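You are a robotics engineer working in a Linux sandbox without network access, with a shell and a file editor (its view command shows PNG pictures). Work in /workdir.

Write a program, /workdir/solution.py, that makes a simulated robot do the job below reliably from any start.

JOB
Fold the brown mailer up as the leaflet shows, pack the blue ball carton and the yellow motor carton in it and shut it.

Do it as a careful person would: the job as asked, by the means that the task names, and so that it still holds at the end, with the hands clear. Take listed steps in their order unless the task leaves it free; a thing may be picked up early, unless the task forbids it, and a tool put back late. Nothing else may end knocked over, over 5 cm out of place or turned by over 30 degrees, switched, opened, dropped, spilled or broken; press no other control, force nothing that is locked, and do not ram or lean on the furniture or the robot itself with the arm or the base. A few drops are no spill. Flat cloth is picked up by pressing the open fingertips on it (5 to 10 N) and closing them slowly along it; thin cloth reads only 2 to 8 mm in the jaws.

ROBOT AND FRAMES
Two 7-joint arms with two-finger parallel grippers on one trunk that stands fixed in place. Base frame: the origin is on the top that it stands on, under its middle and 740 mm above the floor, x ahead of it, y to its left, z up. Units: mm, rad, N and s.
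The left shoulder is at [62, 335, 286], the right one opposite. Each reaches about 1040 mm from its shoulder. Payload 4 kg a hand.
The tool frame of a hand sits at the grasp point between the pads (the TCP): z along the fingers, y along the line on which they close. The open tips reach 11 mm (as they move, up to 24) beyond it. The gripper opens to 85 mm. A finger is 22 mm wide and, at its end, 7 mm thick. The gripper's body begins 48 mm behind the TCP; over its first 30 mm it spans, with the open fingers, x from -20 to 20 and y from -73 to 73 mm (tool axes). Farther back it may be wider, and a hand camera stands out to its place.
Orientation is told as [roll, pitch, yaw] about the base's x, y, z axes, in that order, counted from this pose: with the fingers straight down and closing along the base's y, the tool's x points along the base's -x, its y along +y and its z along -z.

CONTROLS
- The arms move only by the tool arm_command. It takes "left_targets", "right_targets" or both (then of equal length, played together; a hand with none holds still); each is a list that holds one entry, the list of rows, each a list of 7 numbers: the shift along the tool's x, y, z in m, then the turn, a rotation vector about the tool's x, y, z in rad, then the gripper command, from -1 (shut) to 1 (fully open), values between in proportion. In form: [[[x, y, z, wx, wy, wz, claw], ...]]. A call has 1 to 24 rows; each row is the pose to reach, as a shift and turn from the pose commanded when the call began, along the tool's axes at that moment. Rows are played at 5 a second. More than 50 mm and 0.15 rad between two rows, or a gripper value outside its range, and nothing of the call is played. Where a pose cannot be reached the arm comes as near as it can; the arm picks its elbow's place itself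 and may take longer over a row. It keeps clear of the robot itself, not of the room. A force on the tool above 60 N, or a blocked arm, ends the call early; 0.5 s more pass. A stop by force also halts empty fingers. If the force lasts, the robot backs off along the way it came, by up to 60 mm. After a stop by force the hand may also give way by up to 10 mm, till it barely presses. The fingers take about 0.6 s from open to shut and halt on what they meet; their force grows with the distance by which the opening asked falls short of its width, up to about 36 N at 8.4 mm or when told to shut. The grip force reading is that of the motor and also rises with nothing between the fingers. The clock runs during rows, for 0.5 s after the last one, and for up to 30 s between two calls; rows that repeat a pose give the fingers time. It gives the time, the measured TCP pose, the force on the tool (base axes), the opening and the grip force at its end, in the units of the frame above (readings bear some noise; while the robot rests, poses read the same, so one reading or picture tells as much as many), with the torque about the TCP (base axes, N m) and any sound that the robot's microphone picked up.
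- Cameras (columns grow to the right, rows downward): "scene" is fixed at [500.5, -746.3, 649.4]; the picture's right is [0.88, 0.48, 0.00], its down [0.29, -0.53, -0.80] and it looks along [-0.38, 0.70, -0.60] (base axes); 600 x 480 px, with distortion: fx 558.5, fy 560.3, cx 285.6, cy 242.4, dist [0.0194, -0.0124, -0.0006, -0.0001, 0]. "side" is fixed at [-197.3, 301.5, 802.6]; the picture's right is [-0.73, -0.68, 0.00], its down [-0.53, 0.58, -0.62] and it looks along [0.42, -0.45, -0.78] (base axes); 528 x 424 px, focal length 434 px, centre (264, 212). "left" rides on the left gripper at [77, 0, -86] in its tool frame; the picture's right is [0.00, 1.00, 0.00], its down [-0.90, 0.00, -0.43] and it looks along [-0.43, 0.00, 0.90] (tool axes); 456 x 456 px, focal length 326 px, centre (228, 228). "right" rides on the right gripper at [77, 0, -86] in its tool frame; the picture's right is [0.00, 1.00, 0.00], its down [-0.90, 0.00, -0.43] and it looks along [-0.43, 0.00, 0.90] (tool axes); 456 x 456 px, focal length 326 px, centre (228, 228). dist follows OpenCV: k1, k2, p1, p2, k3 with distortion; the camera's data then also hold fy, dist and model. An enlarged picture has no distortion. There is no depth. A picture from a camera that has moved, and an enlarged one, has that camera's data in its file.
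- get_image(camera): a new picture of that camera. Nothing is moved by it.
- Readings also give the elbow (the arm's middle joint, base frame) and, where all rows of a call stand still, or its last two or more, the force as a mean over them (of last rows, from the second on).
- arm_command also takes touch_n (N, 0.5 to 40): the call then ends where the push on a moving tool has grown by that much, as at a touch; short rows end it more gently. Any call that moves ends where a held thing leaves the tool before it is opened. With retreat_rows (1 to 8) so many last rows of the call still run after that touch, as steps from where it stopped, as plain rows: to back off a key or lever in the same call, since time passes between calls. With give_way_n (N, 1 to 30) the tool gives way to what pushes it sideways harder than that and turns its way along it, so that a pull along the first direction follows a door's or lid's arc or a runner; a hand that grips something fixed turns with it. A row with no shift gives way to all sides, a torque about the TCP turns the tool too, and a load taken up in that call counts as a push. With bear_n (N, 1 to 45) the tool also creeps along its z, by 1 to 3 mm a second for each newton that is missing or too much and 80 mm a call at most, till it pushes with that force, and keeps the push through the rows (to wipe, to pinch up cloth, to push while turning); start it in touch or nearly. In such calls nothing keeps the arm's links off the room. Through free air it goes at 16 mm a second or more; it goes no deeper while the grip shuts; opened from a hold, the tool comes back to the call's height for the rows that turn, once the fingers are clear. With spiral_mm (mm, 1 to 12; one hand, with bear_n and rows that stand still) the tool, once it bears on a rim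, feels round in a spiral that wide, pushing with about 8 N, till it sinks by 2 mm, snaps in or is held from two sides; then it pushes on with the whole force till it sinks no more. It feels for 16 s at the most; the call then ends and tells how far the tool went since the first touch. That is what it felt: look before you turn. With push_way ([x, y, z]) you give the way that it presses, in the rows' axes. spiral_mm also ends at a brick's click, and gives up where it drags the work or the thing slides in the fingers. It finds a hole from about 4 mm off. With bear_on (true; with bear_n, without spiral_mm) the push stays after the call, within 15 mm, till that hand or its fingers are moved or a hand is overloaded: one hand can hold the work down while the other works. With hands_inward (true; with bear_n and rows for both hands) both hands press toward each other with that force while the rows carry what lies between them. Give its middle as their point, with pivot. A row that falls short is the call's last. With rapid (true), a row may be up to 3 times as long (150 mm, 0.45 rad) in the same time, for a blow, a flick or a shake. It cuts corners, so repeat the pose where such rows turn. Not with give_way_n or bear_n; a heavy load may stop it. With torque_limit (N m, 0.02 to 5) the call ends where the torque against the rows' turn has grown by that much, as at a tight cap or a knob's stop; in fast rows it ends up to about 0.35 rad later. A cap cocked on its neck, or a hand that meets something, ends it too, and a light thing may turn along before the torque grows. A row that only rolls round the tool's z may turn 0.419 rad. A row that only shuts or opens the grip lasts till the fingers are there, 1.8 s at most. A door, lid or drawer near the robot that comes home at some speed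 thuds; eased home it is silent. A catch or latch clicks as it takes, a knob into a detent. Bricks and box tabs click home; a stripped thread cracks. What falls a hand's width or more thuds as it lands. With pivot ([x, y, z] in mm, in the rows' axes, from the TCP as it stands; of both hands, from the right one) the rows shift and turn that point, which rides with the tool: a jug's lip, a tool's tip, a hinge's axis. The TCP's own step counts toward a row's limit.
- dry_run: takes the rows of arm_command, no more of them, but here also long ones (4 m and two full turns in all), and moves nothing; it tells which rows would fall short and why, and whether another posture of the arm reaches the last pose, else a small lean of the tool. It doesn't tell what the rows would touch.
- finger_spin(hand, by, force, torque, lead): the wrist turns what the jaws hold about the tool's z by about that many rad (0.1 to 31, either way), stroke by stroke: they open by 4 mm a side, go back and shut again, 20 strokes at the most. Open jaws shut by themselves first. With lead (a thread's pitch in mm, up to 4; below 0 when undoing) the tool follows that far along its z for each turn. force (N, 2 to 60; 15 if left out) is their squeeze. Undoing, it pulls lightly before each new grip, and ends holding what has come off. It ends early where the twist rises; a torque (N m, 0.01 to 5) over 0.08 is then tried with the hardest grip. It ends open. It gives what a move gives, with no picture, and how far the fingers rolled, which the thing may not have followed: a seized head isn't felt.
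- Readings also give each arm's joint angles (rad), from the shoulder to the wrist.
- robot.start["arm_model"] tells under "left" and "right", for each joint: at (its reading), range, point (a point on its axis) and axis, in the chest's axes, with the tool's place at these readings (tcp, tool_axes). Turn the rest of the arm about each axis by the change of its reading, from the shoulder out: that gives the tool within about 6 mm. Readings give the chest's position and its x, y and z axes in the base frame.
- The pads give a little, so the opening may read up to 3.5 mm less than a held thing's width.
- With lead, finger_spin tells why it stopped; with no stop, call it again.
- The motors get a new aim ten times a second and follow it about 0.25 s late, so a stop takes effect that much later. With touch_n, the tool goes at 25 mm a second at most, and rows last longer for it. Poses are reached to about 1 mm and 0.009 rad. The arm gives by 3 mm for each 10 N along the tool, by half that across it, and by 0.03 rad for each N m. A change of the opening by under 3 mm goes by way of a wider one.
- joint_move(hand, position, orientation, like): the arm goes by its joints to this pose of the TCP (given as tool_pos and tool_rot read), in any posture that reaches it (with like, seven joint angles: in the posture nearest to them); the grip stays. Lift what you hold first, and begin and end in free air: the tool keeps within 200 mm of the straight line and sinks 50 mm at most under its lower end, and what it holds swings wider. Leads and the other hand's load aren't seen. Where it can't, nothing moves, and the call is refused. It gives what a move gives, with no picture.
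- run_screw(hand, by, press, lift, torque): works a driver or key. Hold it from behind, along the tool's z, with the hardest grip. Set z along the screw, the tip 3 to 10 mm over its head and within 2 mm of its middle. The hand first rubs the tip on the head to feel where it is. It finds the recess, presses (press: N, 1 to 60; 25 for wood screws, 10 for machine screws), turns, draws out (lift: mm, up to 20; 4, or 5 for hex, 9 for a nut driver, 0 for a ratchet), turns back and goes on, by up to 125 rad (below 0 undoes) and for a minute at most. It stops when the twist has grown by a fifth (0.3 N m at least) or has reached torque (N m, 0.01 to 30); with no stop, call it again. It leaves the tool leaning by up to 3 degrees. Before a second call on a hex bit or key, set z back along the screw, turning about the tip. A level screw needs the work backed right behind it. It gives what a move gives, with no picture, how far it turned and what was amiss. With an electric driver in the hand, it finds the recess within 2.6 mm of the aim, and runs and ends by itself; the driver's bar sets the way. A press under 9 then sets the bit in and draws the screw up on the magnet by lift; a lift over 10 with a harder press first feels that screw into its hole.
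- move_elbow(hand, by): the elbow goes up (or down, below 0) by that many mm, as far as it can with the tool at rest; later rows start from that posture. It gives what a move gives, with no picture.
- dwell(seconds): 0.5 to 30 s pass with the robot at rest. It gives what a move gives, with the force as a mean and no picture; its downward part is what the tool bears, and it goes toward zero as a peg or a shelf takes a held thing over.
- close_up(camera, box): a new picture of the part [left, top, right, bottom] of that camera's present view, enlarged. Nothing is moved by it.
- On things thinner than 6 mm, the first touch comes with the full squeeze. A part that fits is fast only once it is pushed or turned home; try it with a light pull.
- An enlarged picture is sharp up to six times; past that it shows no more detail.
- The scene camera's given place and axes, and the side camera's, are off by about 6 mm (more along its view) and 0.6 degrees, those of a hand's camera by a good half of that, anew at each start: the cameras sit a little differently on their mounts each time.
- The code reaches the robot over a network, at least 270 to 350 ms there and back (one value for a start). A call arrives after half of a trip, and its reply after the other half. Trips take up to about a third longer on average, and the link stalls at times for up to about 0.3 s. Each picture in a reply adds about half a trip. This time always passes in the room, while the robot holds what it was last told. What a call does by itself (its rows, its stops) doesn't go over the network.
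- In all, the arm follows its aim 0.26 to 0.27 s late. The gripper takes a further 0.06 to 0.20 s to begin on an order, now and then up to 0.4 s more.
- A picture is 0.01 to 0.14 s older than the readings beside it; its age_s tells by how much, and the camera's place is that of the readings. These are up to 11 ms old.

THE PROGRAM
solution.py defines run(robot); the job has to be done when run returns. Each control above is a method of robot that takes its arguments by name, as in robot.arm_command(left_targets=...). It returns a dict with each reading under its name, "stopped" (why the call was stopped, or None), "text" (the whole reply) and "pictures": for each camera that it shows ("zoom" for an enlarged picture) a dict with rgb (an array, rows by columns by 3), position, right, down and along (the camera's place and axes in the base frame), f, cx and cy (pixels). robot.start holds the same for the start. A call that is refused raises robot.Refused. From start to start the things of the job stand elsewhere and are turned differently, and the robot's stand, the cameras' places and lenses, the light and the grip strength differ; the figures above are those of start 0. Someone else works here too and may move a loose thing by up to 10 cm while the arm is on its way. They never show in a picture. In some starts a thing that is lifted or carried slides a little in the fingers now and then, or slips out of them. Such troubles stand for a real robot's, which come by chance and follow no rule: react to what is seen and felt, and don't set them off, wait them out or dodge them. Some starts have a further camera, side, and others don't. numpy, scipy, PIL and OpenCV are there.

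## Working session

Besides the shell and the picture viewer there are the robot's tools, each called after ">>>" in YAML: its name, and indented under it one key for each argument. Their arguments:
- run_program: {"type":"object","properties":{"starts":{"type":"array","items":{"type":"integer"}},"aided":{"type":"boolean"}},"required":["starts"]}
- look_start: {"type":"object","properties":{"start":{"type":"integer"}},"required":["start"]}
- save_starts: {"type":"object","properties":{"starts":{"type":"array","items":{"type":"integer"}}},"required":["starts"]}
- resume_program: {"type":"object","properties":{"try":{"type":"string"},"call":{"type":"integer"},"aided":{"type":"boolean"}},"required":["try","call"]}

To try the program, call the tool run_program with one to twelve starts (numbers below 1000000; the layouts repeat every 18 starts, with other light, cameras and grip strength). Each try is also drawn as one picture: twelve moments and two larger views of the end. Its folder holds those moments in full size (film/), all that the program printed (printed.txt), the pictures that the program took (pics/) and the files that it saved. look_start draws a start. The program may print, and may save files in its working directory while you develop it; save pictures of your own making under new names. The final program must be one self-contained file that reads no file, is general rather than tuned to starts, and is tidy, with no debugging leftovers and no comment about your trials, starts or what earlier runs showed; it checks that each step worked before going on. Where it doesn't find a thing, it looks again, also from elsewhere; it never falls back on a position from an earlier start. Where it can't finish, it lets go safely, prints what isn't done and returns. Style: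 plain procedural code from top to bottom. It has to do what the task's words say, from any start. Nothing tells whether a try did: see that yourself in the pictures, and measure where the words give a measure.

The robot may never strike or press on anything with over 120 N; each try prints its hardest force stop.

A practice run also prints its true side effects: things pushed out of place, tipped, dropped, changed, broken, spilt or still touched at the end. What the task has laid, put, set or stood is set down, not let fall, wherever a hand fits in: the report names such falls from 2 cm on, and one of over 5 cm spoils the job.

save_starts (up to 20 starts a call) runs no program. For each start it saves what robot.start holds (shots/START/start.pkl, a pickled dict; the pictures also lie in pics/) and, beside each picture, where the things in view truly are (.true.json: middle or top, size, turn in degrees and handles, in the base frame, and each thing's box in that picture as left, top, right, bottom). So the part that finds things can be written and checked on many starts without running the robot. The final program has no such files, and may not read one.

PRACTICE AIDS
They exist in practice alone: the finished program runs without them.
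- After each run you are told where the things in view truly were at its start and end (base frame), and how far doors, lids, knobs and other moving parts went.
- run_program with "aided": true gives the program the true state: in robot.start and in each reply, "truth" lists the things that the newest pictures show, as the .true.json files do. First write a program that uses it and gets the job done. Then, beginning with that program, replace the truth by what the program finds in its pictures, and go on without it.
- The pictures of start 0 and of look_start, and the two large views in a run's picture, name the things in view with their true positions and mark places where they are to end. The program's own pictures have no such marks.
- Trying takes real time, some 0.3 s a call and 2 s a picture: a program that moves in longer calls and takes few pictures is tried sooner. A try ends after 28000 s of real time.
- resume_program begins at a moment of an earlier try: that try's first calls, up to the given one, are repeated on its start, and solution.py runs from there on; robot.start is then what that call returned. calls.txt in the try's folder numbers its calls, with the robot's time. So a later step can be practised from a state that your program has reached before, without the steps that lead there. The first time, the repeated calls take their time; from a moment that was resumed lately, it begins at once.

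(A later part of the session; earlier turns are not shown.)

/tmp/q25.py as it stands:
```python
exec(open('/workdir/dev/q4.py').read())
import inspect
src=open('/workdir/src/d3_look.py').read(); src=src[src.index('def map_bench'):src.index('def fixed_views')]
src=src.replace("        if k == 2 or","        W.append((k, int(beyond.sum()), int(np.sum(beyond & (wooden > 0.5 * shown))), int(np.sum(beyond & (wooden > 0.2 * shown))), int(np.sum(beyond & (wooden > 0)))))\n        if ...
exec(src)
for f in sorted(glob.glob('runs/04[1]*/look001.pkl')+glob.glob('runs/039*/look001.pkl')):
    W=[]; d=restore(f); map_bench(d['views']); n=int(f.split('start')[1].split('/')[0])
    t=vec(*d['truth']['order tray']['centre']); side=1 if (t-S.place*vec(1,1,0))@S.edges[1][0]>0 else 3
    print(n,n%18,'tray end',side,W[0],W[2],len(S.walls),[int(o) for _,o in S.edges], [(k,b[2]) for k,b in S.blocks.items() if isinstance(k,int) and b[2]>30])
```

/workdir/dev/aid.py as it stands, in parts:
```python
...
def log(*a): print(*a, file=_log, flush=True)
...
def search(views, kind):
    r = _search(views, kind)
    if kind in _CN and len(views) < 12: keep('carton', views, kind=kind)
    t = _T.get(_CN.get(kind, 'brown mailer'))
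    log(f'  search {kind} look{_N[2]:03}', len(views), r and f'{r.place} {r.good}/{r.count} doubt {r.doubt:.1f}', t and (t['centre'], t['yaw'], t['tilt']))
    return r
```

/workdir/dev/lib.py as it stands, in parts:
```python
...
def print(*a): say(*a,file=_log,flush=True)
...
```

```bash
cd /workdir && sed -i "s/t=vec(\*d\['truth'\]\['order tray'\]\['centre'\])/t=vec(*S.place) if 'order tray' not in d['truth'] else vec(*d['truth']['order tray']['centre'])/; s/+glob.glob('runs\/039\*\/look001.pkl')//" /tmp/q25.py && python3 /tmp/q25.py; grep -h "^  look" runs/041_start47/log.txt | sed -E 's/.*look([0-9]+).* ([0-9]+)\/([0-9]+) doubt.*/\1 \2 \3/' | awk '{printf "%d:%d ", $1, 100*$2/($3+5)}'; echo;  grep -h "^  look" runs/041_start51/log.txt | sed -E 's/.*look([0-9]+).* ([0-9]+)\/([0-9]+) doubt.*/\1 \2 \3/' | awk '{printf "%d:%d/%d ", $1, $2, $3}'
```

```text
36 0 tray end 3 (1, 692, 0, 0, 0) (3, 1238, 1039, 1040, 1040) 2 [368, 431, 438, 825] []
37 1 tray end 1 (1, 1261, 0, 0, 0) (3, 232, 76, 76, 76) 2 [366, 547, 427, 728] []
38 2 tray end 1 (1, 424, 0, 0, 0) (3, 320, 36, 64, 64) 3 [363, 833, 432, 422] []
39 3 tray end 1 (1, 686, 0, 0, 0) (3, 0, 0, 0, 0) 3 [372, 494, 433, 758] []
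41 5 tray end 1 (1, 924, 0, 0, 0) (3, 444, 140, 145, 145) 2 [364, 834, 429, 422] []
44 8 tray end 3 (1, 491, 0, 0, 0) (3, 559, 367, 369, 369) 2 [363, 443, 432, 822] []
46 10 tray end 1 (1, 1042, 0, 0, 0) (3, 185, 70, 81, 81) 2 [421, 790, 375, 485] []
47 11 tray end 1 (1, 484, 0, 0, 0) (3, 595, 133, 185, 185) 3 [123, 783, 684, 472] [(1, 270.0)]
48 12 tray end 1 (1, 821, 0, 0, 0) (3, 482, 142, 145, 145) 3 [368, 435, 435, 821] []
49 13 tray end 1 (1, 1140, 0, 0, 0) (3, 99, 40, 44, 44) 2 [364, 639, 434, 624] []
51 15 tray end 1 (1, 1047, 0, 0, 0) (3, 747, 574, 627, 627) 2 [113, 793, 684, 472] []
52 16 tray end 1 (1, 1358, 0, 0, 0) (3, 507, 131, 136, 136) 3 [415, 493, 384, 772] []
2:96 3:95 4:96 5:97 6:93 7:96 8:97 9:97 10:96 11:96 12:96 13:97 14:63 15:66 16:69 17:57 18:53 19:56 20:67 21:52 22:58 23:59 24:57 25:72 26:73 27:70 28:65 29:59 30:64 31:76 32:66 33:59 34:60 35:74 36:75 37:71 38:76 39:72 40:70 41:58 42:68 43:55 44:47 45:46 46:67 47:76 48:75 49:72 50:55 51:51 52:52 55:64 56:56 57:61 61:64 63:65 64:61 65:46 66:42 67:46 68:49 69:52 70:54 71:49 72:54 73:64 74:40 75:38 76:39 77:53 78:59 79:64 80:62 81:43 82:71 83:69 
2:220/227 3:249/267 4:285/301 5:263/269 6:239/247 7:296/299 8:227/229 9:258/258 10:283/285 11:163/163 12:395/398 13:249/250 14:325/341 15:332/342 16:293/299 17:283/285 18:198/199 19:277/279 20:222/225 21:101/103 22:200/200 23:86/86 24:174/212 25:103/107 26:145/195 27:105/114 30:165/199 31:86/88 32:160/165 33:93/103 37:96/99 39:189/214 40:60/61 41:131/150 42:156/164 43:167/221 44:147/177 45:94/96 46:167/171 47:183/187 48:210/211 49:164/166 50:60/61 51:117/134 52:224/244 53:134/160 
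```

```bash
cd /workdir && for n in 36 38 39; do echo "=== $n"; grep choose runs/041_start$n/log.txt | head -1 | cut -c1-220; sh dev/sec.sh 041_start$n 42 53 190 'choose|look0|rise|approach'; done
```

```text
=== 36
  choose 1 0.1s [ 228.  -192.7   62.9] side 0 margin 45 score 35 {'hold': 'left', 'work': 'right'} {'work': (30, 0), 'hold': (0, 1)} {'work': 0.0, 'hold': 0.0}
#43 bear_down>touch_card l tip[0 20 8] w80.5 @229,-193,63 TOUCH8
#44 bear_down>press l tip[-1 20 7] F[4.1 4. 34.5] w83.5
#47 raise_front r tip[32 -125 6] w0.1 @224,-192,64 stopped in row 15 (left hand): the force on the tool passed its limit at 60 N (the reading ['stops so far: 1, the hardest at 60 N']
!! back_off Blocked('the right hand did not get through (stopped in row 15 (left hand): the force on the tool passed its limit at 60 N (the readings are from after the stop); the commanded p
#48 back_off>back_off r tip[32 -124 57] w0.1 ['stops so far: 1, the hardest at 60 N']
#50 back_off>back_off l tip[-2 40 50] w80.4 ['stops so far: 1, the hardest at 60 N']
#52 joint travel>swing_to l tip[368 -31 327] w80.4 ['stops so far: 1, the hardest at 60 N']
#53 joint travel>swing_to r tip[-136 -206 316] w0.1 ['stops so far: 1, the hardest at 60 N']
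=== 38
  choose 1 0.1s [249.3 200.9  84.9] side 0 margin 45 score 35 {'hold': 'right', 'work': 'left'} {'work': (30, 0), 'hold': (25, 1)} {'work': 0.0, 'hold': 0.0}
#42 bear_down>touch_card r tip[4 27 8] w80.2 @249,201,85 TOUCH9
#43 bear_down>press r tip[5 27 6] F[-6.9 1.5 32.5] w84.6
#46 raise_front l tip[29 -117 30] F[-0. -9.8 -0.3] w0.1 front=27 @248,201,85
#47 raise_front l tip[29 -85 52] w0.1 front=8
#48 raise_front l tip[30 -114 10] w0.1 front=7
#49 raise_front l tip[31 -24 23] w0.1
#50 dwell raise_front>wait @249,201,85
#51 raise_front l tip[30 -109 42] w0.1 @249,202,85
#53 raise_front>let_go r tip[2 26 19] F[0.2 -0.5 2.6] w80.9 @249,201,85 stopped in row 3 (right hand): the held thing left the tool; the commanded pose is now the
=== 39
  choose 1 0.1s [ 235.5 -145.3  106.4] side 0 margin 45 score 35 {'hold': 'left', 'work': 'right'} {'work': (30, 0), 'hold': (-25, 1)} {'work': 0.0, 'hold': 0.0}
#42 bear_down>touch_card l tip[-4 26 8] w80.3 @236,-146,106 TOUCH8
#43 bear_down>press l tip[-6 26 7] F[4.2 -2.7 33.8] w86.1
#46 raise_front r tip[30 -114 29] F[0.1 1.4 2.1] w0.0 front=8 @235,-147,107
#47 raise_front r tip[29 -84 53] w0.0 front=6
#48 raise_front r tip[30 -112 9] w0.0
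#49 raise_front r tip[30 -23 24] w0.0 front=5
#50 dwell raise_front>wait
#51 raise_front r tip[31 -109 43] w0.0
#53 raise_front>let_go l tip[-5 25 22] w79.7 stopped in row 3 (left hand): the held thing left the tool; the commanded pose is now the
```

```bash
cd /workdir && python3 - <<'P'
import re,glob
for f in sorted(glob.glob('runs/039*/log.txt')+glob.glob('runs/041*/log.txt')):
    out=[]
    for l in open(f):
        if '== raise_front' in l: break
        m=re.search(r'^#\d+ \S+ arm_c raise_front (.) tip\[(.*?)\] F\[(.*?)\].*?\] ?(?:front=(\d+))?',l)
        if m:
            t=m[2].split(); F=m[3].split(); out.append(f"{m[1]}({t[1]},{t[2]} F{float(F[1]):.0f},{float(F[2]):.0f} {m[4]})")
    print(f.split('start')[1][:2],*[o for i,o in enumerate(out) if i%5<3])
P
```

```text
22 r(-116,31 F-11,2 31) r(-89,56 F-8,8 66) r(-111,9 F-1,1 31)
24 r(-117,30 F-17,4 30) r(-88,55 F-7,10 69) r(-111,9 F0,1 33)
25 l(-116,32 F-11,2 32) l(-88,54 F-4,2 69) l(-112,10 F0,-0 33)
27 l(-116,31 F-10,0 28) l(-91,55 F-8,6 61) l(-111,8 F1,-0 28)
28 l(-115,33 F-10,1 32) l(-88,57 F-6,5 66) l(-109,10 F-0,1 31)
29 r(-118,30 F-11,0 29) r(-90,56 F-7,7 65) r(-110,10 F0,-1 30)
30 r(-117,30 F-11,2 30) r(-90,56 F-8,8 66) r(-110,9 F0,-0 30)
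31 r(-115,32 F-15,5 32) r(-84,52 F-3,-1 70) r(-111,9 F-1,0 35)
32 r(-117,32 F-12,1 31) r(-91,56 F-8,8 65) r(-112,10 F-0,-0 30)
33 r(-117,30 F-13,2 30) r(-87,53 F-4,0 69) r(-110,10 F1,-0 33)
35 l(-117,30 F-9,-1 30) l(-90,56 F-6,3 64) l(-110,10 F-0,0 29)
36 r(-125,6 F-0,0 None) r(-116,32 F-12,2 32) r(-86,53 F-4,0 70) r(-108,43 F-1,1 82)
37 r(-117,31 F-11,2 30) r(-88,57 F-7,7 66) r(-111,9 F-0,0 31)
38 l(-117,30 F-10,-0 27) l(-85,52 F0,0 8) l(-114,10 F-0,0 7) l(-114,28 F-7,0 37) l(-85,52 F-3,-1 71) l(-111,9 F0,-0 34)
39 r(-114,29 F1,2 8) r(-84,53 F0,0 6) r(-112,9 F-1,1 6) r(-113,31 F-8,1 38) r(-85,53 F-2,-0 71) r(-111,9 F0,1 34)
41 l(-118,30 F-9,1 28) l(-91,56 F-8,7 63) l(-112,9 F-0,-0 28)
44 r(-117,30 F-10,1 30) r(-88,55 F-6,5 68) r(-111,10 F0,-0 32)
46 l(-117,30 F-11,1 29) l(-88,57 F-6,7 66) l(-110,9 F0,0 31)
47 r(-117,32 F-11,1 32) r(-90,55 F-6,5 67) r(-111,10 F-1,-0 32)
48 r(-117,32 F-11,2 31) r(-90,56 F-7,8 64) r(-112,10 F0,0 29)
49 r(-117,31 F-17,5 31) r(-88,57 F-8,8 68) r(-110,10 F-0,0 32)
51 r(-118,30 F-13,2 30) r(-88,55 F-6,5 69) r(-111,9 F0,0 32)
52 l(-116,32 F-10,1 31) l(-90,56 F-6,5 65) l(-109,10 F0,-0 30)
```

```bash
cd /workdir && ls && wc -l src/*.py
```

```text
__pycache__
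dev
pics
runs
shots
solution.py
src
start0
  210 src/a_base.py
  111 src/b_motion.py
  332 src/c_plan.py
  163 src/d1_views.py
  185 src/d2_fit.py
  186 src/d3_look.py
  185 src/e_hold.py
  325 src/f_steps.py
  140 src/g_pack.py
   70 src/h_run.py
 1907 total
```

```bash
cd /workdir && cat src/a_base.py src/b_motion.py
```

```text
"""Folds the brown mailer, packs the two cartons in it and shuts it.

Lengths are in mm, angles in degrees and forces in N unless a name says otherwise.
The mailer's own frame has u along its long walls, v towards the lid and z up.
A place is (x, y, yaw) of that frame on the bench; a pose is (position, axes, opening) of a hand.
"""
from contextlib import suppress
from itertools import groupby, product
from types import SimpleNamespace

import cv2
import numpy as np
from scipy.sparse import coo_matrix
from scipy.sparse.csgraph import dijkstra
from scipy.spatial import cKDTree
from scipy.spatial.transform import Rotation

U, V, Z = np.eye(3)
HANDS = ('left', 'right')
SIDE = {'left': 1, 'right': -1}
OTHER = {'left': 'right', 'right': 'left'}
DOWN = np.diag([-1.0, 1.0, -1.0])       # the tool's axes at zero roll, pitch and yaw
UPPER_ARM, FOREARM, HAND_LENGTH = 421.0, 314.4, 309.5
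CORNER = np.array([-11.0, 0.0, 0.0])    # the fingertips' narrow edge, on the side away from the camera
CLEAR = 300.0                           # a hand at this height passes over everything on the bench
CARD = 3.0
CARTONS = {'blue': (72.0, 44.0, 17.0), 'yellow': (62.0, 36.0, 20.0)}
TRAY_FLOOR = 4.0
EASEL = (420.0, 195.0, 270.0)           # the leaflet's stand, whose face leans back by 26 degrees

S = SimpleNamespace()                   # what is known of the robot, the room and the mailer


class Failed(Exception):
    """A step did not come out as it should."""


class Blocked(Failed):
    """An arm could not go where it should."""


# ---------------------------------------------------------------- geometry

def vec(*values):
    return np.array(values, float)


def cos(deg):
    return np.cos(np.radians(deg))


def sin(deg):
    return np.sin(np.radians(deg))


def wrap(angle, half=180.0):
    return (angle + half) % (2 * half) - half


def dot(a, b):
    return np.einsum('...i,...i->...', a, b)


def length(v):
    return np.sqrt(dot(v, v))


def unit(v):
    v = np.asarray(v, float)
    return v / np.maximum(length(v), 1e-9)[..., None]


def rot(axis, deg):
    return cv2.Rodrigues(unit(axis) * np.radians(deg))[0]


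def heading(deg):
    return np.stack([cos(deg), sin(deg), 0 * cos(deg)], -1)


def bearing(v):
    return np.degrees(np.arctan2(v[..., 1], v[..., 0]))


def grid(*ranges):
    return np.stack(np.meshgrid(*ranges, indexing='ij'), -1).reshape(-1, len(ranges)).astype(float)


def axes(z, x):
    """Axes with this z, and with x as near to the one given as can be."""
    z = unit(z)
    x = unit(x - z * dot(x, z))
    return np.column_stack([x, np.cross(z, x), z])


def lean(deg, way, camera):
    """Axes of a hand that points down, its wrist leaning towards way and its camera facing camera."""
    return axes(-(cos(deg) * Z + sin(deg) * unit(way)), camera)


def tip_length(opening):
    """How far the fingertips reach beyond the grasp point."""
    return np.sqrt(57.5 ** 2 - (opening / 2 - 5.5) ** 2) - 33.2


def tips(point, R, opening=0.0, offset=(0, 0, 0)):
    """The pose that puts a spot of the fingertips, offset from their middle, at point."""
    return np.asarray(point, float) - R @ (vec(0, 0, tip_length(opening)) + offset), R, opening


def shifted(pose, shift):
    return pose[0] + shift, pose[1], pose[2]


def opened(pose, opening):
    return pose[0], pose[1], opening


def above(pose):
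    return shifted(pose, Z * max(0.0, CLEAR - pose[0][2]))


def frames(places):
    """Origins and axes of one place or of an array of places."""
    places = np.asarray(places, float)
    u, v = heading(places[..., 2]), heading(places[..., 2] + 90)
    return places * vec(1, 1, 0), np.stack([u, v, np.cross(u, v)], -1)


def placed(pose, place=None):
    """A pose in the mailer's frame, told in the base frame."""
    origin, M = frames(S.place if place is None else place)
    return origin + M @ pose[0], M @ pose[1], pose[2]


def spots(points, places):
    """Where points of a thing lie when it stands at these places."""
    origin, M = frames(places)
    return origin[..., None, :] + points @ np.swapaxes(M, -1, -2)


def apart(a, b):
    return length((a - b)[..., :2]) + 2 * np.abs(wrap((a - b)[..., 2]))


def unplaced(pose):
    origin, M = frames(S.place)
    return M.T @ (pose[0] - origin), M.T @ pose[1], pose[2]


# ---------------------------------------------------------------- the mailer

def rectangle(u0, u1, v0, v1):
    return [(u0, v0), (u1, v0), (u1, v1), (u0, v1)]


def make_panels():
    """Each panel's parent, a point on its crease, the crease's direction and its outline on the flat blank."""
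    panels = {
        'base': (None, (0, 0), (1, 0), rectangle(-93, 93, -54, 54)),
        'front': ('base', (0, -54), (-1, 0), rectangle(-90.2, 90.2, -114.5, -54)),
        'back': ('base', (0, 54), (1, 0), rectangle(-90.2, 90.2, 54, 115)),
        'lid': ('back', (0, 115), (1, 0), rectangle(-82.5, 82.5, 115, 219.3)),
        'flap': ('lid', (0, 219.3), (1, 0), [(-77.7, 219.3), (77.7, 219.3), (77.7, 254), (71, 268), (57, 274.3),
                                             (-57, 274.3), (-71, 268), (-77.7, 254)])}
    ear = [(90.2, 57), (136.5, 57), (139.7, 60), (139.7, 97), (114.5, 111), (90.2, 112.5)]
    wing = [(82.5, 117.5), (97, 122), (110, 130), (123, 145), (134, 162), (134, 194.5), (82.5, 212)]
    for s in (1, -1):
        for name, parent, crease, outline in (
                ('front ear', 'front', 90.2, [(u, -v) for u, v in ear]),
                ('back ear', 'back', 90.2, ear),
                ('outer', 'base', 93, rectangle(93, 154.3, -55.3, 55.3)),
                ('top', ('outer', s), 154.3, rectangle(154.3, 160.7, -51, 51)),
                ('inner', ('top', s), 160.7, [(160.7, -51), (219.5, -48), (219.5, 48), (160.7, 51)]),
                ('front tab', ('inner', s), 219.5, rectangle(219.5, 222.5, -37.5, -19)),
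                ('back tab', ('inner', s), 219.5, rectangle(219.5, 222.5, 19, 37.5)),
                ('wing', 'lid', 82.5, wing)):
            panels[name, s] = (parent, (s * crease, 0), (0, -s), [(s * u, v) for u, v in outline])
    return panels


PANELS = make_panels()
FLAT = dict.fromkeys(PANELS, 0.0)


def panel_frames(folds):
    """The turn and shift that take each panel from the flat blank to where these folds put it."""
    result = {}
    for name, (parent, point, way, _) in PANELS.items():
        R, t = result.get(parent, (np.eye(3), np.zeros(3)))
        Q, crease = rot(vec(*way, 0), folds.get(name, 0.0)), vec(*point, CARD / 2)
        result[name] = R @ Q, t + R @ (crease - Q @ crease)
    return result


def mailer_points(folds):
    """Points along the edges of all panels, in the mailer's frame."""
    points = []
    for name, (R, t) in panel_frames(folds).items():
        corners = np.array([(u, v, CARD / 2) for u, v in PANELS[name][3]]) @ R.T + t
        for a, b in zip(corners, np.roll(corners, 1, 0)):
            points.extend(np.linspace(a, b, int(length(b - a) / 40) + 1, endpoint=False))
    points = np.array(points)
    return points[np.unique(np.round(points / 14), axis=0, return_index=True)[1]]


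def swung(crease, outward, deg, radius):
    """A point on the outer face of a panel that has been folded up by deg."""
    return crease + radius * (cos(deg) * outward + sin(deg) * Z) + CARD / 2 * (sin(deg) * outward - cos(deg) * Z)


# ---------------------------------------------------------------- moving the arms

def call(control, **arguments):
    reply = getattr(S.robot, control)(**arguments)
    S.readings.update(reply)
    S.clicks += sum(line.count('click') for line in reply['text'].split('\n') if line.startswith('heard'))
    return reply


def width(hand):
    return S.readings[hand + '_grip_width']


def measured(hand):
    R = Rotation.from_euler('xyz', S.readings[hand + '_tool_rot']).as_matrix() @ DOWN
    return np.array(S.readings[hand + '_tool_pos'], float), R, S.aim[hand][2]


def between(a, b, step, turn):
    """Evenly spaced poses after a up to b, at most step (mm) and turn (rad) apart."""
    spin = Rotation.from_matrix(a[1].T @ b[1]).as_rotvec()
    count = int(max(length(b[0] - a[0]) / step, length(spin) / turn)) + 1
    return [(a[0] + (b[0] - a[0]) * t, a[1] @ Rotation.from_rotvec(spin * t).as_matrix(), a[2] + (b[2] - a[2]) * t)
            for t in np.arange(1, count + 1) / count]


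def glide(hand, poses, step=45.0, turn=0.14, **options):
    """Moves a hand through poses in the base frame. Returns whether a touch ended the move."""
    rows = []
    for pose in poses:
        rows += between(rows[-1] if rows else S.aim[hand], pose, step, turn)
    while rows:
        part, (p, R, _) = rows[:24], S.aim[hand]
        targets = [[*map(float, R.T @ (q - p) / 1000), *map(float, Rotation.from_matrix(R.T @ Q).as_rotvec()),
                    float(np.clip(opening / 42.5 - 1, -1, 1))] for q, Q, opening in part]
        stopped = call('arm_command', **{hand + '_targets': [targets]}, **options)['stopped'] or ''
        S.aim[hand] = part[-1]
        now = measured(hand)
        astray = length(now[0] - part[-1][0]) > 22 or np.trace(now[1].T @ part[-1][1]) < 2.97
        if stopped or astray or 'bear_n' in options:
            S.aim[hand] = now
        if 'left the tool' in stopped and hand != S.carrier:
            rest = rows[min(int(np.argmin([length(row[0] - now[0]) for row in part])) + 1, len(rows) - 1):]
            rows = between(now, rest[0], step, turn) + rest[1:]
        elif stopped and 'touch_n' in options and 'left the tool' not in stopped:
            return True
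        elif stopped or (astray and 'bear_n' not in options):
            raise Blocked(f'the {hand} hand did not get through' + (f' ({stopped})' if stopped else ''))
        else:
            rows = rows[24:]
    return False


def work(hand, poses, step=45.0, turn=0.14, **options):
    """Moves a hand through poses in the mailer's frame."""
    return glide(hand, [placed(pose) for pose in poses], step, turn, **options)


def press(hand, force, rows, shift=0.0, **options):
    """A hand that touches something presses straight down on it for so many rows, and then moves by shift."""
    poses = [S.aim[hand]] * rows + [shifted(S.aim[hand], shift)]
    glide(hand, poses, step=7, bear_n=force, push_way=(S.aim[hand][1].T @ -Z).tolist(), **options)


def set_grip(hand, opening):
    glide(hand, [opened(S.aim[hand], opening)])


def wait(seconds):
    call('dwell', seconds=seconds)


def rise(hand):
    """Takes a hand straight up until it is above everything on the bench, or as far as that way is free."""
    if S.aim[hand][0][2] < CLEAR - 30:
        with suppress(Blocked):
            glide(hand, [above(S.aim[hand])])
        S.aim[hand] = measured(hand)


def swing_to(hand, pose, swivel):
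    """Goes to a pose in free air by the joints, with the elbow swung as planned."""
    goal = np.clip(posture(hand, pose[0], pose[1], swivel)[0], -3.05, 3.05)
    for tries in range(3):
        with suppress(S.robot.Refused):
            for p, R, like in detours(hand, goal)[tries] + [(pose[0], pose[1], goal)]:
                reply = call('joint_move', hand=hand, position=p.tolist(), like=like.tolist(),
                             orientation=Rotation.from_matrix(R @ DOWN).as_euler('xyz').tolist())
                S.aim[hand] = measured(hand)
                if reply['stopped']:
                    raise Blocked(f'the {hand} arm was stopped on its way ({reply["stopped"]})')
            return
    glide(hand, [opened(pose, S.aim[hand][2])])


def travel(hand, pose, swivel=0.0):
    """Goes up, over everything and straight down to a pose in the base frame."""
    rise(hand)
    swing_to(hand, above(pose), swivel)
    if pose[0][2] < CLEAR or abs(pose[2] - S.aim[hand][2]) > 1:
        glide(hand, [opened(S.aim[hand], pose[2]), pose, pose])


def lead(hand, poses, step):
    """Moves a hand that holds something through many poses, and undoes the elbow's drift to one side on the way."""
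    for first in range(0, len(poses), 3):
        glide(hand, poses[first:first + 3], step)
        p, R, _ = measured(hand)
        if length(S.readings[hand + '_elbow'] - posture(hand, p, R, 0.0)[1]) > 75:
            call('move_elbow', hand=hand, by=100)
```

```bash
cd /workdir && cat src/c_plan.py
```

```text
# ---------------------------------------------------------------- choosing where and how to work

def shoulder(hand):
    return vec(60, 330 * SIDE[hand], 286)


def posture(hand, p, R, swivel):
    """Joint angles (rad), elbow and wrist for arrays of poses; swivel swings the elbow outward."""
    g, along = SIDE[hand], R[..., 2]
    wrist = p - HAND_LENGTH * along
    span = length(wrist - shoulder(hand))[..., None]
    line = (wrist - shoulder(hand)) / span
    top = unit(Z - line * line[..., 2:])
    part = np.clip((UPPER_ARM ** 2 - FOREARM ** 2 + span ** 2) / (2 * span), -420, 420)
    out = top * cos(swivel) + g * np.cross(top, line) * sin(swivel)
    elbow = shoulder(hand) + line * part + out * np.sqrt(UPPER_ARM ** 2 - part ** 2)
    upper, fore = unit(elbow - shoulder(hand)), unit(wrist - elbow)
    forward = np.where(dot(upper[..., :2], line[..., :2]) < 0, -1, 1)
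    q1 = np.arctan2(upper[..., 1] * forward, upper[..., 0] * forward)
    level, hinge = heading(np.degrees(q1) + 90), unit(np.cross(upper, fore))
    q3 = np.arctan2(-dot(hinge, np.cross(level, upper)), dot(hinge, level))
    below = np.cross(hinge, fore)
    bend = np.where(dot(along, below) < 0, -1, 1)
    q5 = np.arctan2(dot(along, hinge) * bend, dot(along, below) * bend)
    carried = below - (dot(below, along) / (1.0001 + dot(fore, along)))[..., None] * (fore + along)
    twist = np.arctan2(-dot(R[..., 0], np.cross(along, carried)), -dot(R[..., 0], carried))
    joints = [-g * q1, forward * np.arccos(upper[..., 2]), g * q3, np.arccos(np.clip(dot(upper, fore), -1, 1)),
              g * q5, bend * np.arccos(np.clip(dot(along, fore), -1, 1)), g * (twist - q5)]
    return np.stack(joints, -1), elbow, wrist


LINK_RADII = vec(60, 65, 55, 55, 55, 50, 50, 45, 35, 20)


def arm_points(hand, p, R, elbow, wrist):
    """Middles of the balls, with LINK_RADII, that stand for an arm from its upper part to its fingertips."""
    along = R[..., 2]
    return np.stack([(shoulder(hand) + elbow) / 2, elbow, (2 * elbow + wrist) / 3, (elbow + 2 * wrist) / 3, wrist,
                     p - 230 * along, p - 150 * along, p - 75 * along, p - 100 * along + 70 * R[..., 0],
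                     p + 5 * along], -2)


def arm_now(hand):
    p, R, _ = measured(hand)
    return arm_points(hand, p, R, np.array(S.readings[hand + '_elbow'], float), p - HAND_LENGTH * R[..., 2])


def arm_at(hand, joints):
    """The tool's places and axes and the arm's balls for an array of joint angles (rad)."""
    model, R, t, points = S.model[hand], np.eye(3), vec(*S.readings['chest position']), []
    for angle, at, point, axis in zip(joints.T, model['at'], model['point'], model['axis']):
        points.append(R @ point + t)
        R = R @ Rotation.from_rotvec(np.outer(angle - at, axis)).as_matrix()
        t = points[-1] - R @ point
    p, R = R @ model['tcp'] + t, R @ np.transpose(model['tool_axes'])
    return p, R, arm_points(hand, p, R, points[3], points[5])


def make_block(points, height):
    """An upright block of this height round these points: its sides' outward ways and offsets, and its height."""
    corners = cv2.approxPolyDP(cv2.convexHull(points[:, :2].astype(np.float32)), 8, True)[:, 0]
    ways = heading(np.r_[bearing(np.roll(corners, -1, 0) - corners) - 90, 0, 90, 180, 270])
    return ways, (points @ ways.T).max(0), height


def block_distance(points, ways, offsets, height):
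    return np.maximum((points @ ways.T - offsets).max(-1), points[..., 2] - height)


def edge_distance(points, edges):
    """How far points lie within some of the bench's edges, each given as its outward way and its offset."""
    return np.min([offset - points @ way for way, offset in edges], 0)


def post_distance(points, x, y, radius, height):
    return np.maximum(np.hypot(points[..., 0] - x, points[..., 1] - y) - radius, points[..., 2] - height)


def from_pole(points):
    """How far points lie ahead of the axis of the robot's mast, which leans back."""
    return points[..., 0] + np.interp(points[..., 2], (110, 720), (5, 155))


def mast_distance(points):
    x, y, z = np.moveaxis(points, -1, 0)
    plate = np.sqrt((x - np.clip(x, -80, 45)) ** 2 + y ** 2 + (z - 105) ** 2) - 40
    pole = np.hypot(from_pole(points), y) - np.interp(z, (720, 790), (22, 60))
    return np.minimum(np.minimum(plate, pole), post_distance(points, 0, 0, 55, 80))


def arm_room(hand, points):
    """The least gap between an arm and the room, the robot's feet and the mast, round which it may not reach."""
    gaps = [mast_distance(points) - vec(5, 25, 30, 25, 15, 10, 5, 5, 5, 5),
            post_distance(points, 60, -330 * SIDE[hand], 70, 360),
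            edge_distance(points, S.walls) - vec(-200, 90, 50, 20, 10, 10, 10, 10, 10, 10)]
    gaps += [block_distance(points, *block) for block in S.blocks.values()]
    own = post_distance(points[..., 5:, :], 60, 330 * SIDE[hand], 60, 350) - LINK_RADII[5:]
    behind = np.unwrap(np.arctan2(points[..., 1] * SIDE[hand], from_pole(points))).max(-1) > 3.3
    return np.minimum((np.min(gaps, 0) - LINK_RADII).min(-1), own.min(-1)) - 100 * behind


def arms_gap(a, b, count=10):
    """The least gap between the first count balls of two arms; a and b are arrays of (..., poses, balls, 3)."""
    a, b = a[..., :, None, :count, None, :], b[..., None, :, None, :count, :]
    return (length(a - b) - LINK_RADII[:count, None] - LINK_RADII[:count]).min((-1, -2, -3, -4))


def detours(hand, goal):
    """The stops on the three clearest ways by the joints to a posture. The straight way has none."""
    start, (low, high) = vec(*S.readings[hand + '_joint angles']), np.transpose(S.model[hand]['range'])
    scatter = np.random.default_rng(0).normal(size=(300, 7)) * np.linspace(0, 0.8, 300)[:, None]
    stops = np.clip((start + goal) / 2 + scatter, low + 0.03, high - 0.03)
    stops[:, 1] = np.clip(stops[:, 1], -1.2, 1.2)
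    paths = np.vstack([np.linspace(start, stops, 8, endpoint=False), np.linspace(stops, goal, 9)])
    p, R, balls = (part.reshape(17, 300, *part.shape[1:]) for part in arm_at(hand, paths.reshape(-1, 7)))
    mailer = spots(mailer_points(S.folds), S.place)
    room = np.min([arm_room(hand, balls), arms_gap(balls[:, :, None], arm_now(OTHER[hand])[None]) - 15,
                   (block_distance(balls, *make_block(mailer, mailer[:, 2].max())) - LINK_RADII).min(-1),
                   p[..., 2] - p[[0, -1], 0, 2].min() + 60], 0)
    toll = 1 + (np.maximum(0, 15 - room) / 7) ** 2
    cost = ((toll[1:] + toll[:-1]) / 2 * np.abs(np.diff(paths, axis=0)).max(-1)).sum(0) + 0.7 * scatter.any(-1)
    return [[(p[8, k], R[8, k], stops[k])] if k else [] for k in np.argsort(cost)[:3]]


def ease(hand, p, R, swivels=(0, -20, 20)):
    """How far (about in mm) an arm stays from its limits along each of several paths, given as (paths, poses, ...).

    Returns that margin, the swivel that gives it and the arm's balls."""
    best = None
    for swivel in swivels:
        q, elbow, wrist = posture(hand, p, R, swivel)
        span, points = length(wrist - shoulder(hand)), arm_points(hand, p, R, elbow, wrist)
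        twist = np.unwrap(q[..., 4] + q[..., 6], axis=-1)
        roll = np.abs(twist - q[..., 4] * np.minimum(1, np.abs(q[..., 5]) / 0.5))
        margin = np.min([span - 252, 730 - span, (2.02 - np.abs(q[..., 5])) * 250, (2.95 - roll) * 100,
                         (3.0 - np.abs(q[..., 0])) * 100, arm_room(hand, points)], 0).min(-1)
        margin = np.minimum(margin, 45) - 0.2 * abs(swivel)
        if best is None:
            best = margin, np.full(margin.shape, float(swivel)), points
        better = margin > best[0]
        best = (np.where(better, margin, best[0]), np.where(better, swivel, best[1]),
                np.where(better[:, None, None, None], points, best[2]))
    return best


def ease_at(hand, poses, places, **options):
    """The same for a path in the mailer's frame at each of several places."""
    origin, M = frames(places)
    p, R = np.array([pose[0] for pose in poses]), np.array([pose[1] for pose in poses])
    return ease(hand, origin[:, None] + p @ M.transpose(0, 2, 1), M[:, None] @ R, **options)


def ease_of(hand, paths, **options):
    """The same for several paths of one length in the base frame."""
    return ease(hand, np.array([[pose[0] for pose in path] for path in paths]),
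                np.array([[pose[1] for pose in path] for path in paths]), **options)


def points_room(points, places):
    """The least gap round these points of the mailer at these places. What lies flat slides under the robot's feet."""
    if len(places) > 2000:
        return np.concatenate([points_room(points, part) for part in np.array_split(places, 2)])
    every = spots(points, places)
    gaps = [(edge_distance(every, S.walls) - 10).min(-1)]
    gaps += [(block_distance(every, *block) - 5).min(-1) for block in S.blocks.values()]
    standing = every[:, points[:, 2] > 6]
    if standing.size:
        gaps += [post_distance(standing, 60, 330 * s, 55, 300).min(-1) for s in (1, -1)] + [mast_distance(standing).min(-1)]
    return np.min(gaps, 0)


def swept(*changes):
    """The points that the mailer passes through as its folds change in these ways."""
    now = mailer_points(S.folds)
    points = np.vstack([mailer_points({**S.folds, **change}) for change in changes])
    return points[length(points[:, None] - now).min(1) > 3]


def support(points, places):
    """How far these points of the mailer lie within the bench."""
    return edge_distance(spots(np.array(points, float), places), S.edges).min(-1)


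def weight_centre():
    centres, areas = [], []
    for name, (R, t) in panel_frames(S.folds).items():
        outline = np.array(PANELS[name][3], np.float32)
        centres.append(R @ vec(*outline.mean(0), 0) + t)
        areas.append(cv2.contourArea(outline))
    return np.average(centres, 0, areas)


def footing(places):
    """The margin with which the mailer, folded as it is now, stands on the bench and clear of all else."""
    margin = support([weight_centre(), np.zeros(3)], places) - 15
    near = margin > -60
    if near.any():
        margin[near] = np.minimum(margin[near], points_room(mailer_points(S.folds), places[near]))
    return margin


def sample(path, count=5):
    """A few poses that stand for a path and for the way down to it."""
    return [above(path[0])] + [path[i] for i in np.unique(np.linspace(0, len(path) - 1, count).round().astype(int))]


def way_of(side=0, on_bench=((0, 0, 0),), moving=np.zeros((1, 3)), workers=HANDS, **parts):
    """A way to do a step: for each of its parts, the paths to pick from. The holder does those named hold.

    The points on_bench need the bench under them, and the moving ones need room."""
    return SimpleNamespace(side=side, on_bench=on_bench, moving=moving, workers=workers, parts=parts)


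def worth(margin):
    """What a margin is worth in effort: nothing more beyond 35 mm, and much less as it gets tight."""
    return np.minimum(margin, 35) - np.maximum(0, 15 - margin) ** 2 / 4


def choose(ways, places, effort):
    """Picks the way to do a step together with the hands and the place for it, given the effort of getting there."""
    plans = []
    for way, worker in ((way, worker) for way in ways for worker in way.workers):
        hands = {name: OTHER[worker] if name.startswith('hold') else worker for name in way.parts}
        margin = np.minimum(np.minimum(support(way.on_bench, places), points_room(way.moving, places) - 10) + 15, 45)
        for place in S.shunned:
            margin[apart(places, place) < 70] -= 45
        for name, paths in way.parts.items():
            live = margin >= min(-10, margin.max())
            margin[live] = np.minimum(margin[live], np.max(
                [screen(hands[name], sample(path), places[live]) for path in paths.values()], 0))
        for k in np.argsort(effort - worth(margin))[:16]:
            plan = detailed(way, hands, places[k], margin[k])
            plan.score = worth(plan.margin) - effort[k]
            plans.append(plan)
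    return max(plans, key=lambda plan: plan.score)


def detailed(way, hands, place, margin):
    """Picks the path and the elbow's swivel for each part of a way at one place."""
    plan = SimpleNamespace(way=way, side=way.side, place=place, hand=hands, key={}, path={}, swivel={}, balls={})
    for name in sorted(way.parts, key=lambda name: name.startswith('hold')):
        others = [balls[1:] for part, balls in plan.balls.items() if hands[part] != hands[name]]
        options = []
        for key, path in way.parts[name].items():
            (room,), (swivel,), (balls,) = ease_at(hands[name], sample(path, 9), [place])
            room = min([room] + [min(arms_gap(balls[1:], other, 7) + 15, arms_gap(balls[1:], other, 5) - 15) for other in others])
            options.append((min(room, 30) + 10 * ((hands[name], key) == (S.holder, S.grip)), room, key, swivel, balls))
        _, room, plan.key[name], plan.swivel[name], plan.balls[name] = max(options, key=lambda option: option[0])
        plan.path[name] = way.parts[name][plan.key[name]]
        margin = min(margin, room)
    plan.margin = margin
    return plan


def screen(hand, poses, places, **options):
    """The margin of a path at many places, worked out in full only where the wrist is within reach."""
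    span = length(spots(np.array([p - HAND_LENGTH * R[:, 2] for p, R, _ in poses]), places) - shoulder(hand))
    margin = np.minimum(span - 252, 730 - span).min(-1)
    near = margin > -10
    if near.any():
        margin[near] = ease_at(hand, poses, places[near], **options)[0]
    return margin


def explore(start, spacing, room, grips, held):
    """Charts the cheapest ways to take a thing from start to the places of a lattice, changing grips where needed.

    room tells the thing's own margin at places, and grips holds a few poses for each pair of a hand and a grip.
    The chart has a layer of nodes for each of these pairs, after one for the thing that nobody holds."""
    step = vec(spacing, spacing, spacing / 2)
    cells = grid(*(np.arange((low - at) // spacing, (high - at) // spacing + 1)
                   for at, low, high in zip(start, (-200, -780), (680, 780))), np.arange(360 / step[2]))
    margin = room(start + cells * step)
    free = margin > min(-5, room(start[None])[0] - 3)
    cells, margin = cells[free], margin[free]
    places, count, first = start + cells * step, len(cells), np.argmin(length(cells))
    pairs = cKDTree(cells + vec(100, 100, 0), boxsize=(200, 200, 360 / step[2])).query_pairs(1.8, output_type='ndarray')
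    span = length(wrap(places[pairs[:, 0]] - places[pairs[:, 1]]) * vec(1, 1, 1.6)) / 50
    links, layers = [], [None, *grips]
    for layer, (hand, key) in enumerate(grips, 1):
        gap = screen(hand, grips[hand, key], places, swivels=(0,))
        if (hand, key) == held:
            gap[first] = max(gap[first], 10)
        toll, usable = 1 + (np.maximum(0, 22 - np.minimum(gap, margin)) / 9) ** 2, gap > -5
        twist = posture(hand, *placed(grips[hand, key][-1], places)[:2], 0.0)[0][:, 4::2].sum(-1)
        linked, nodes = usable[pairs].all(-1) & (np.ptp(twist[pairs], axis=-1) < 2), np.flatnonzero(usable)
        links += [np.column_stack([pairs[linked] + layer * count, span[linked] * toll[pairs[linked]].mean(-1)]),
                  np.column_stack([nodes, nodes + layer * count, 4 + toll[nodes]])]
    a, b, price = np.vstack(links).T
    graph = coo_matrix((price, (a.astype(int), b.astype(int))), shape=(count * len(layers),) * 2)
    cost, before = dijkstra(graph, False, first + count * (layers.index(held) if held in layers else 0), True)
    return SimpleNamespace(places=places, layers=layers, cost=cost.reshape(-1, count), before=before)


def legs_to(chart, goal, wish):
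    """The charted way to the place nearest to goal, as pairs of a grip and its places. It ends in the wished grip if cheap."""
    count, k = len(chart.places), np.argmin(apart(chart.places, goal))
    layer = chart.layers.index(wish) if wish in chart.layers else 0
    nodes, legs = [k + count * layer * (chart.cost[layer, k] < chart.cost[0, k] + 5)], []
    while chart.before[nodes[-1]] >= 0:
        nodes.append(chart.before[nodes[-1]])
    for layer, part in groupby(nodes[::-1], lambda node: node // count):
        places = chart.places[np.array(list(part)) % count]
        places[:, 2] = np.unwrap(places[:, 2], period=360)
        places[1:-1] = (places[:-2] + 2 * places[1:-1] + places[2:]) / 4
        if len(places) > 1:
            legs.append((chart.layers[layer], places))
    return legs


def park(hand, avoid):
    """Takes an idle hand to where it is clear of the other arm's balls in avoid."""
    if S.aim[hand][0][2] > CLEAR - 30 and arms_gap(arm_now(hand)[None], avoid) > 90:
        return
    poses = []
    for turn in range(-30, 91, 15):
        way = heading(SIDE[hand] * turn)
        for radius, height, tilt in ((300, 340, 0), (420, 340, 0), (480, 480, 35), (480, 800, 80)):
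            p = shoulder(hand) * vec(1, 1, 0) + way * radius + Z * height
            poses.append((p, lean(tilt, -way, way + Z), S.aim[hand][2]))
    margin, swivel, balls = ease_of(hand, [[pose] for pose in poses])
    margin = np.minimum(margin, np.minimum(arms_gap(balls, avoid) - 60, 40))
    i = np.argmax(margin - np.array([length(pose[0] - S.aim[hand][0]) for pose in poses]) / 40)
    travel(hand, poses[i], swivel[i])


def stand_clear():
    """Takes both hands away from the mailer."""
    column = spots(np.linspace(400 * Z, 100 * Z, len(LINK_RADII)), S.place)
    for hand in HANDS:
        park(hand, np.array([column, arm_now(OTHER[hand])]))
```

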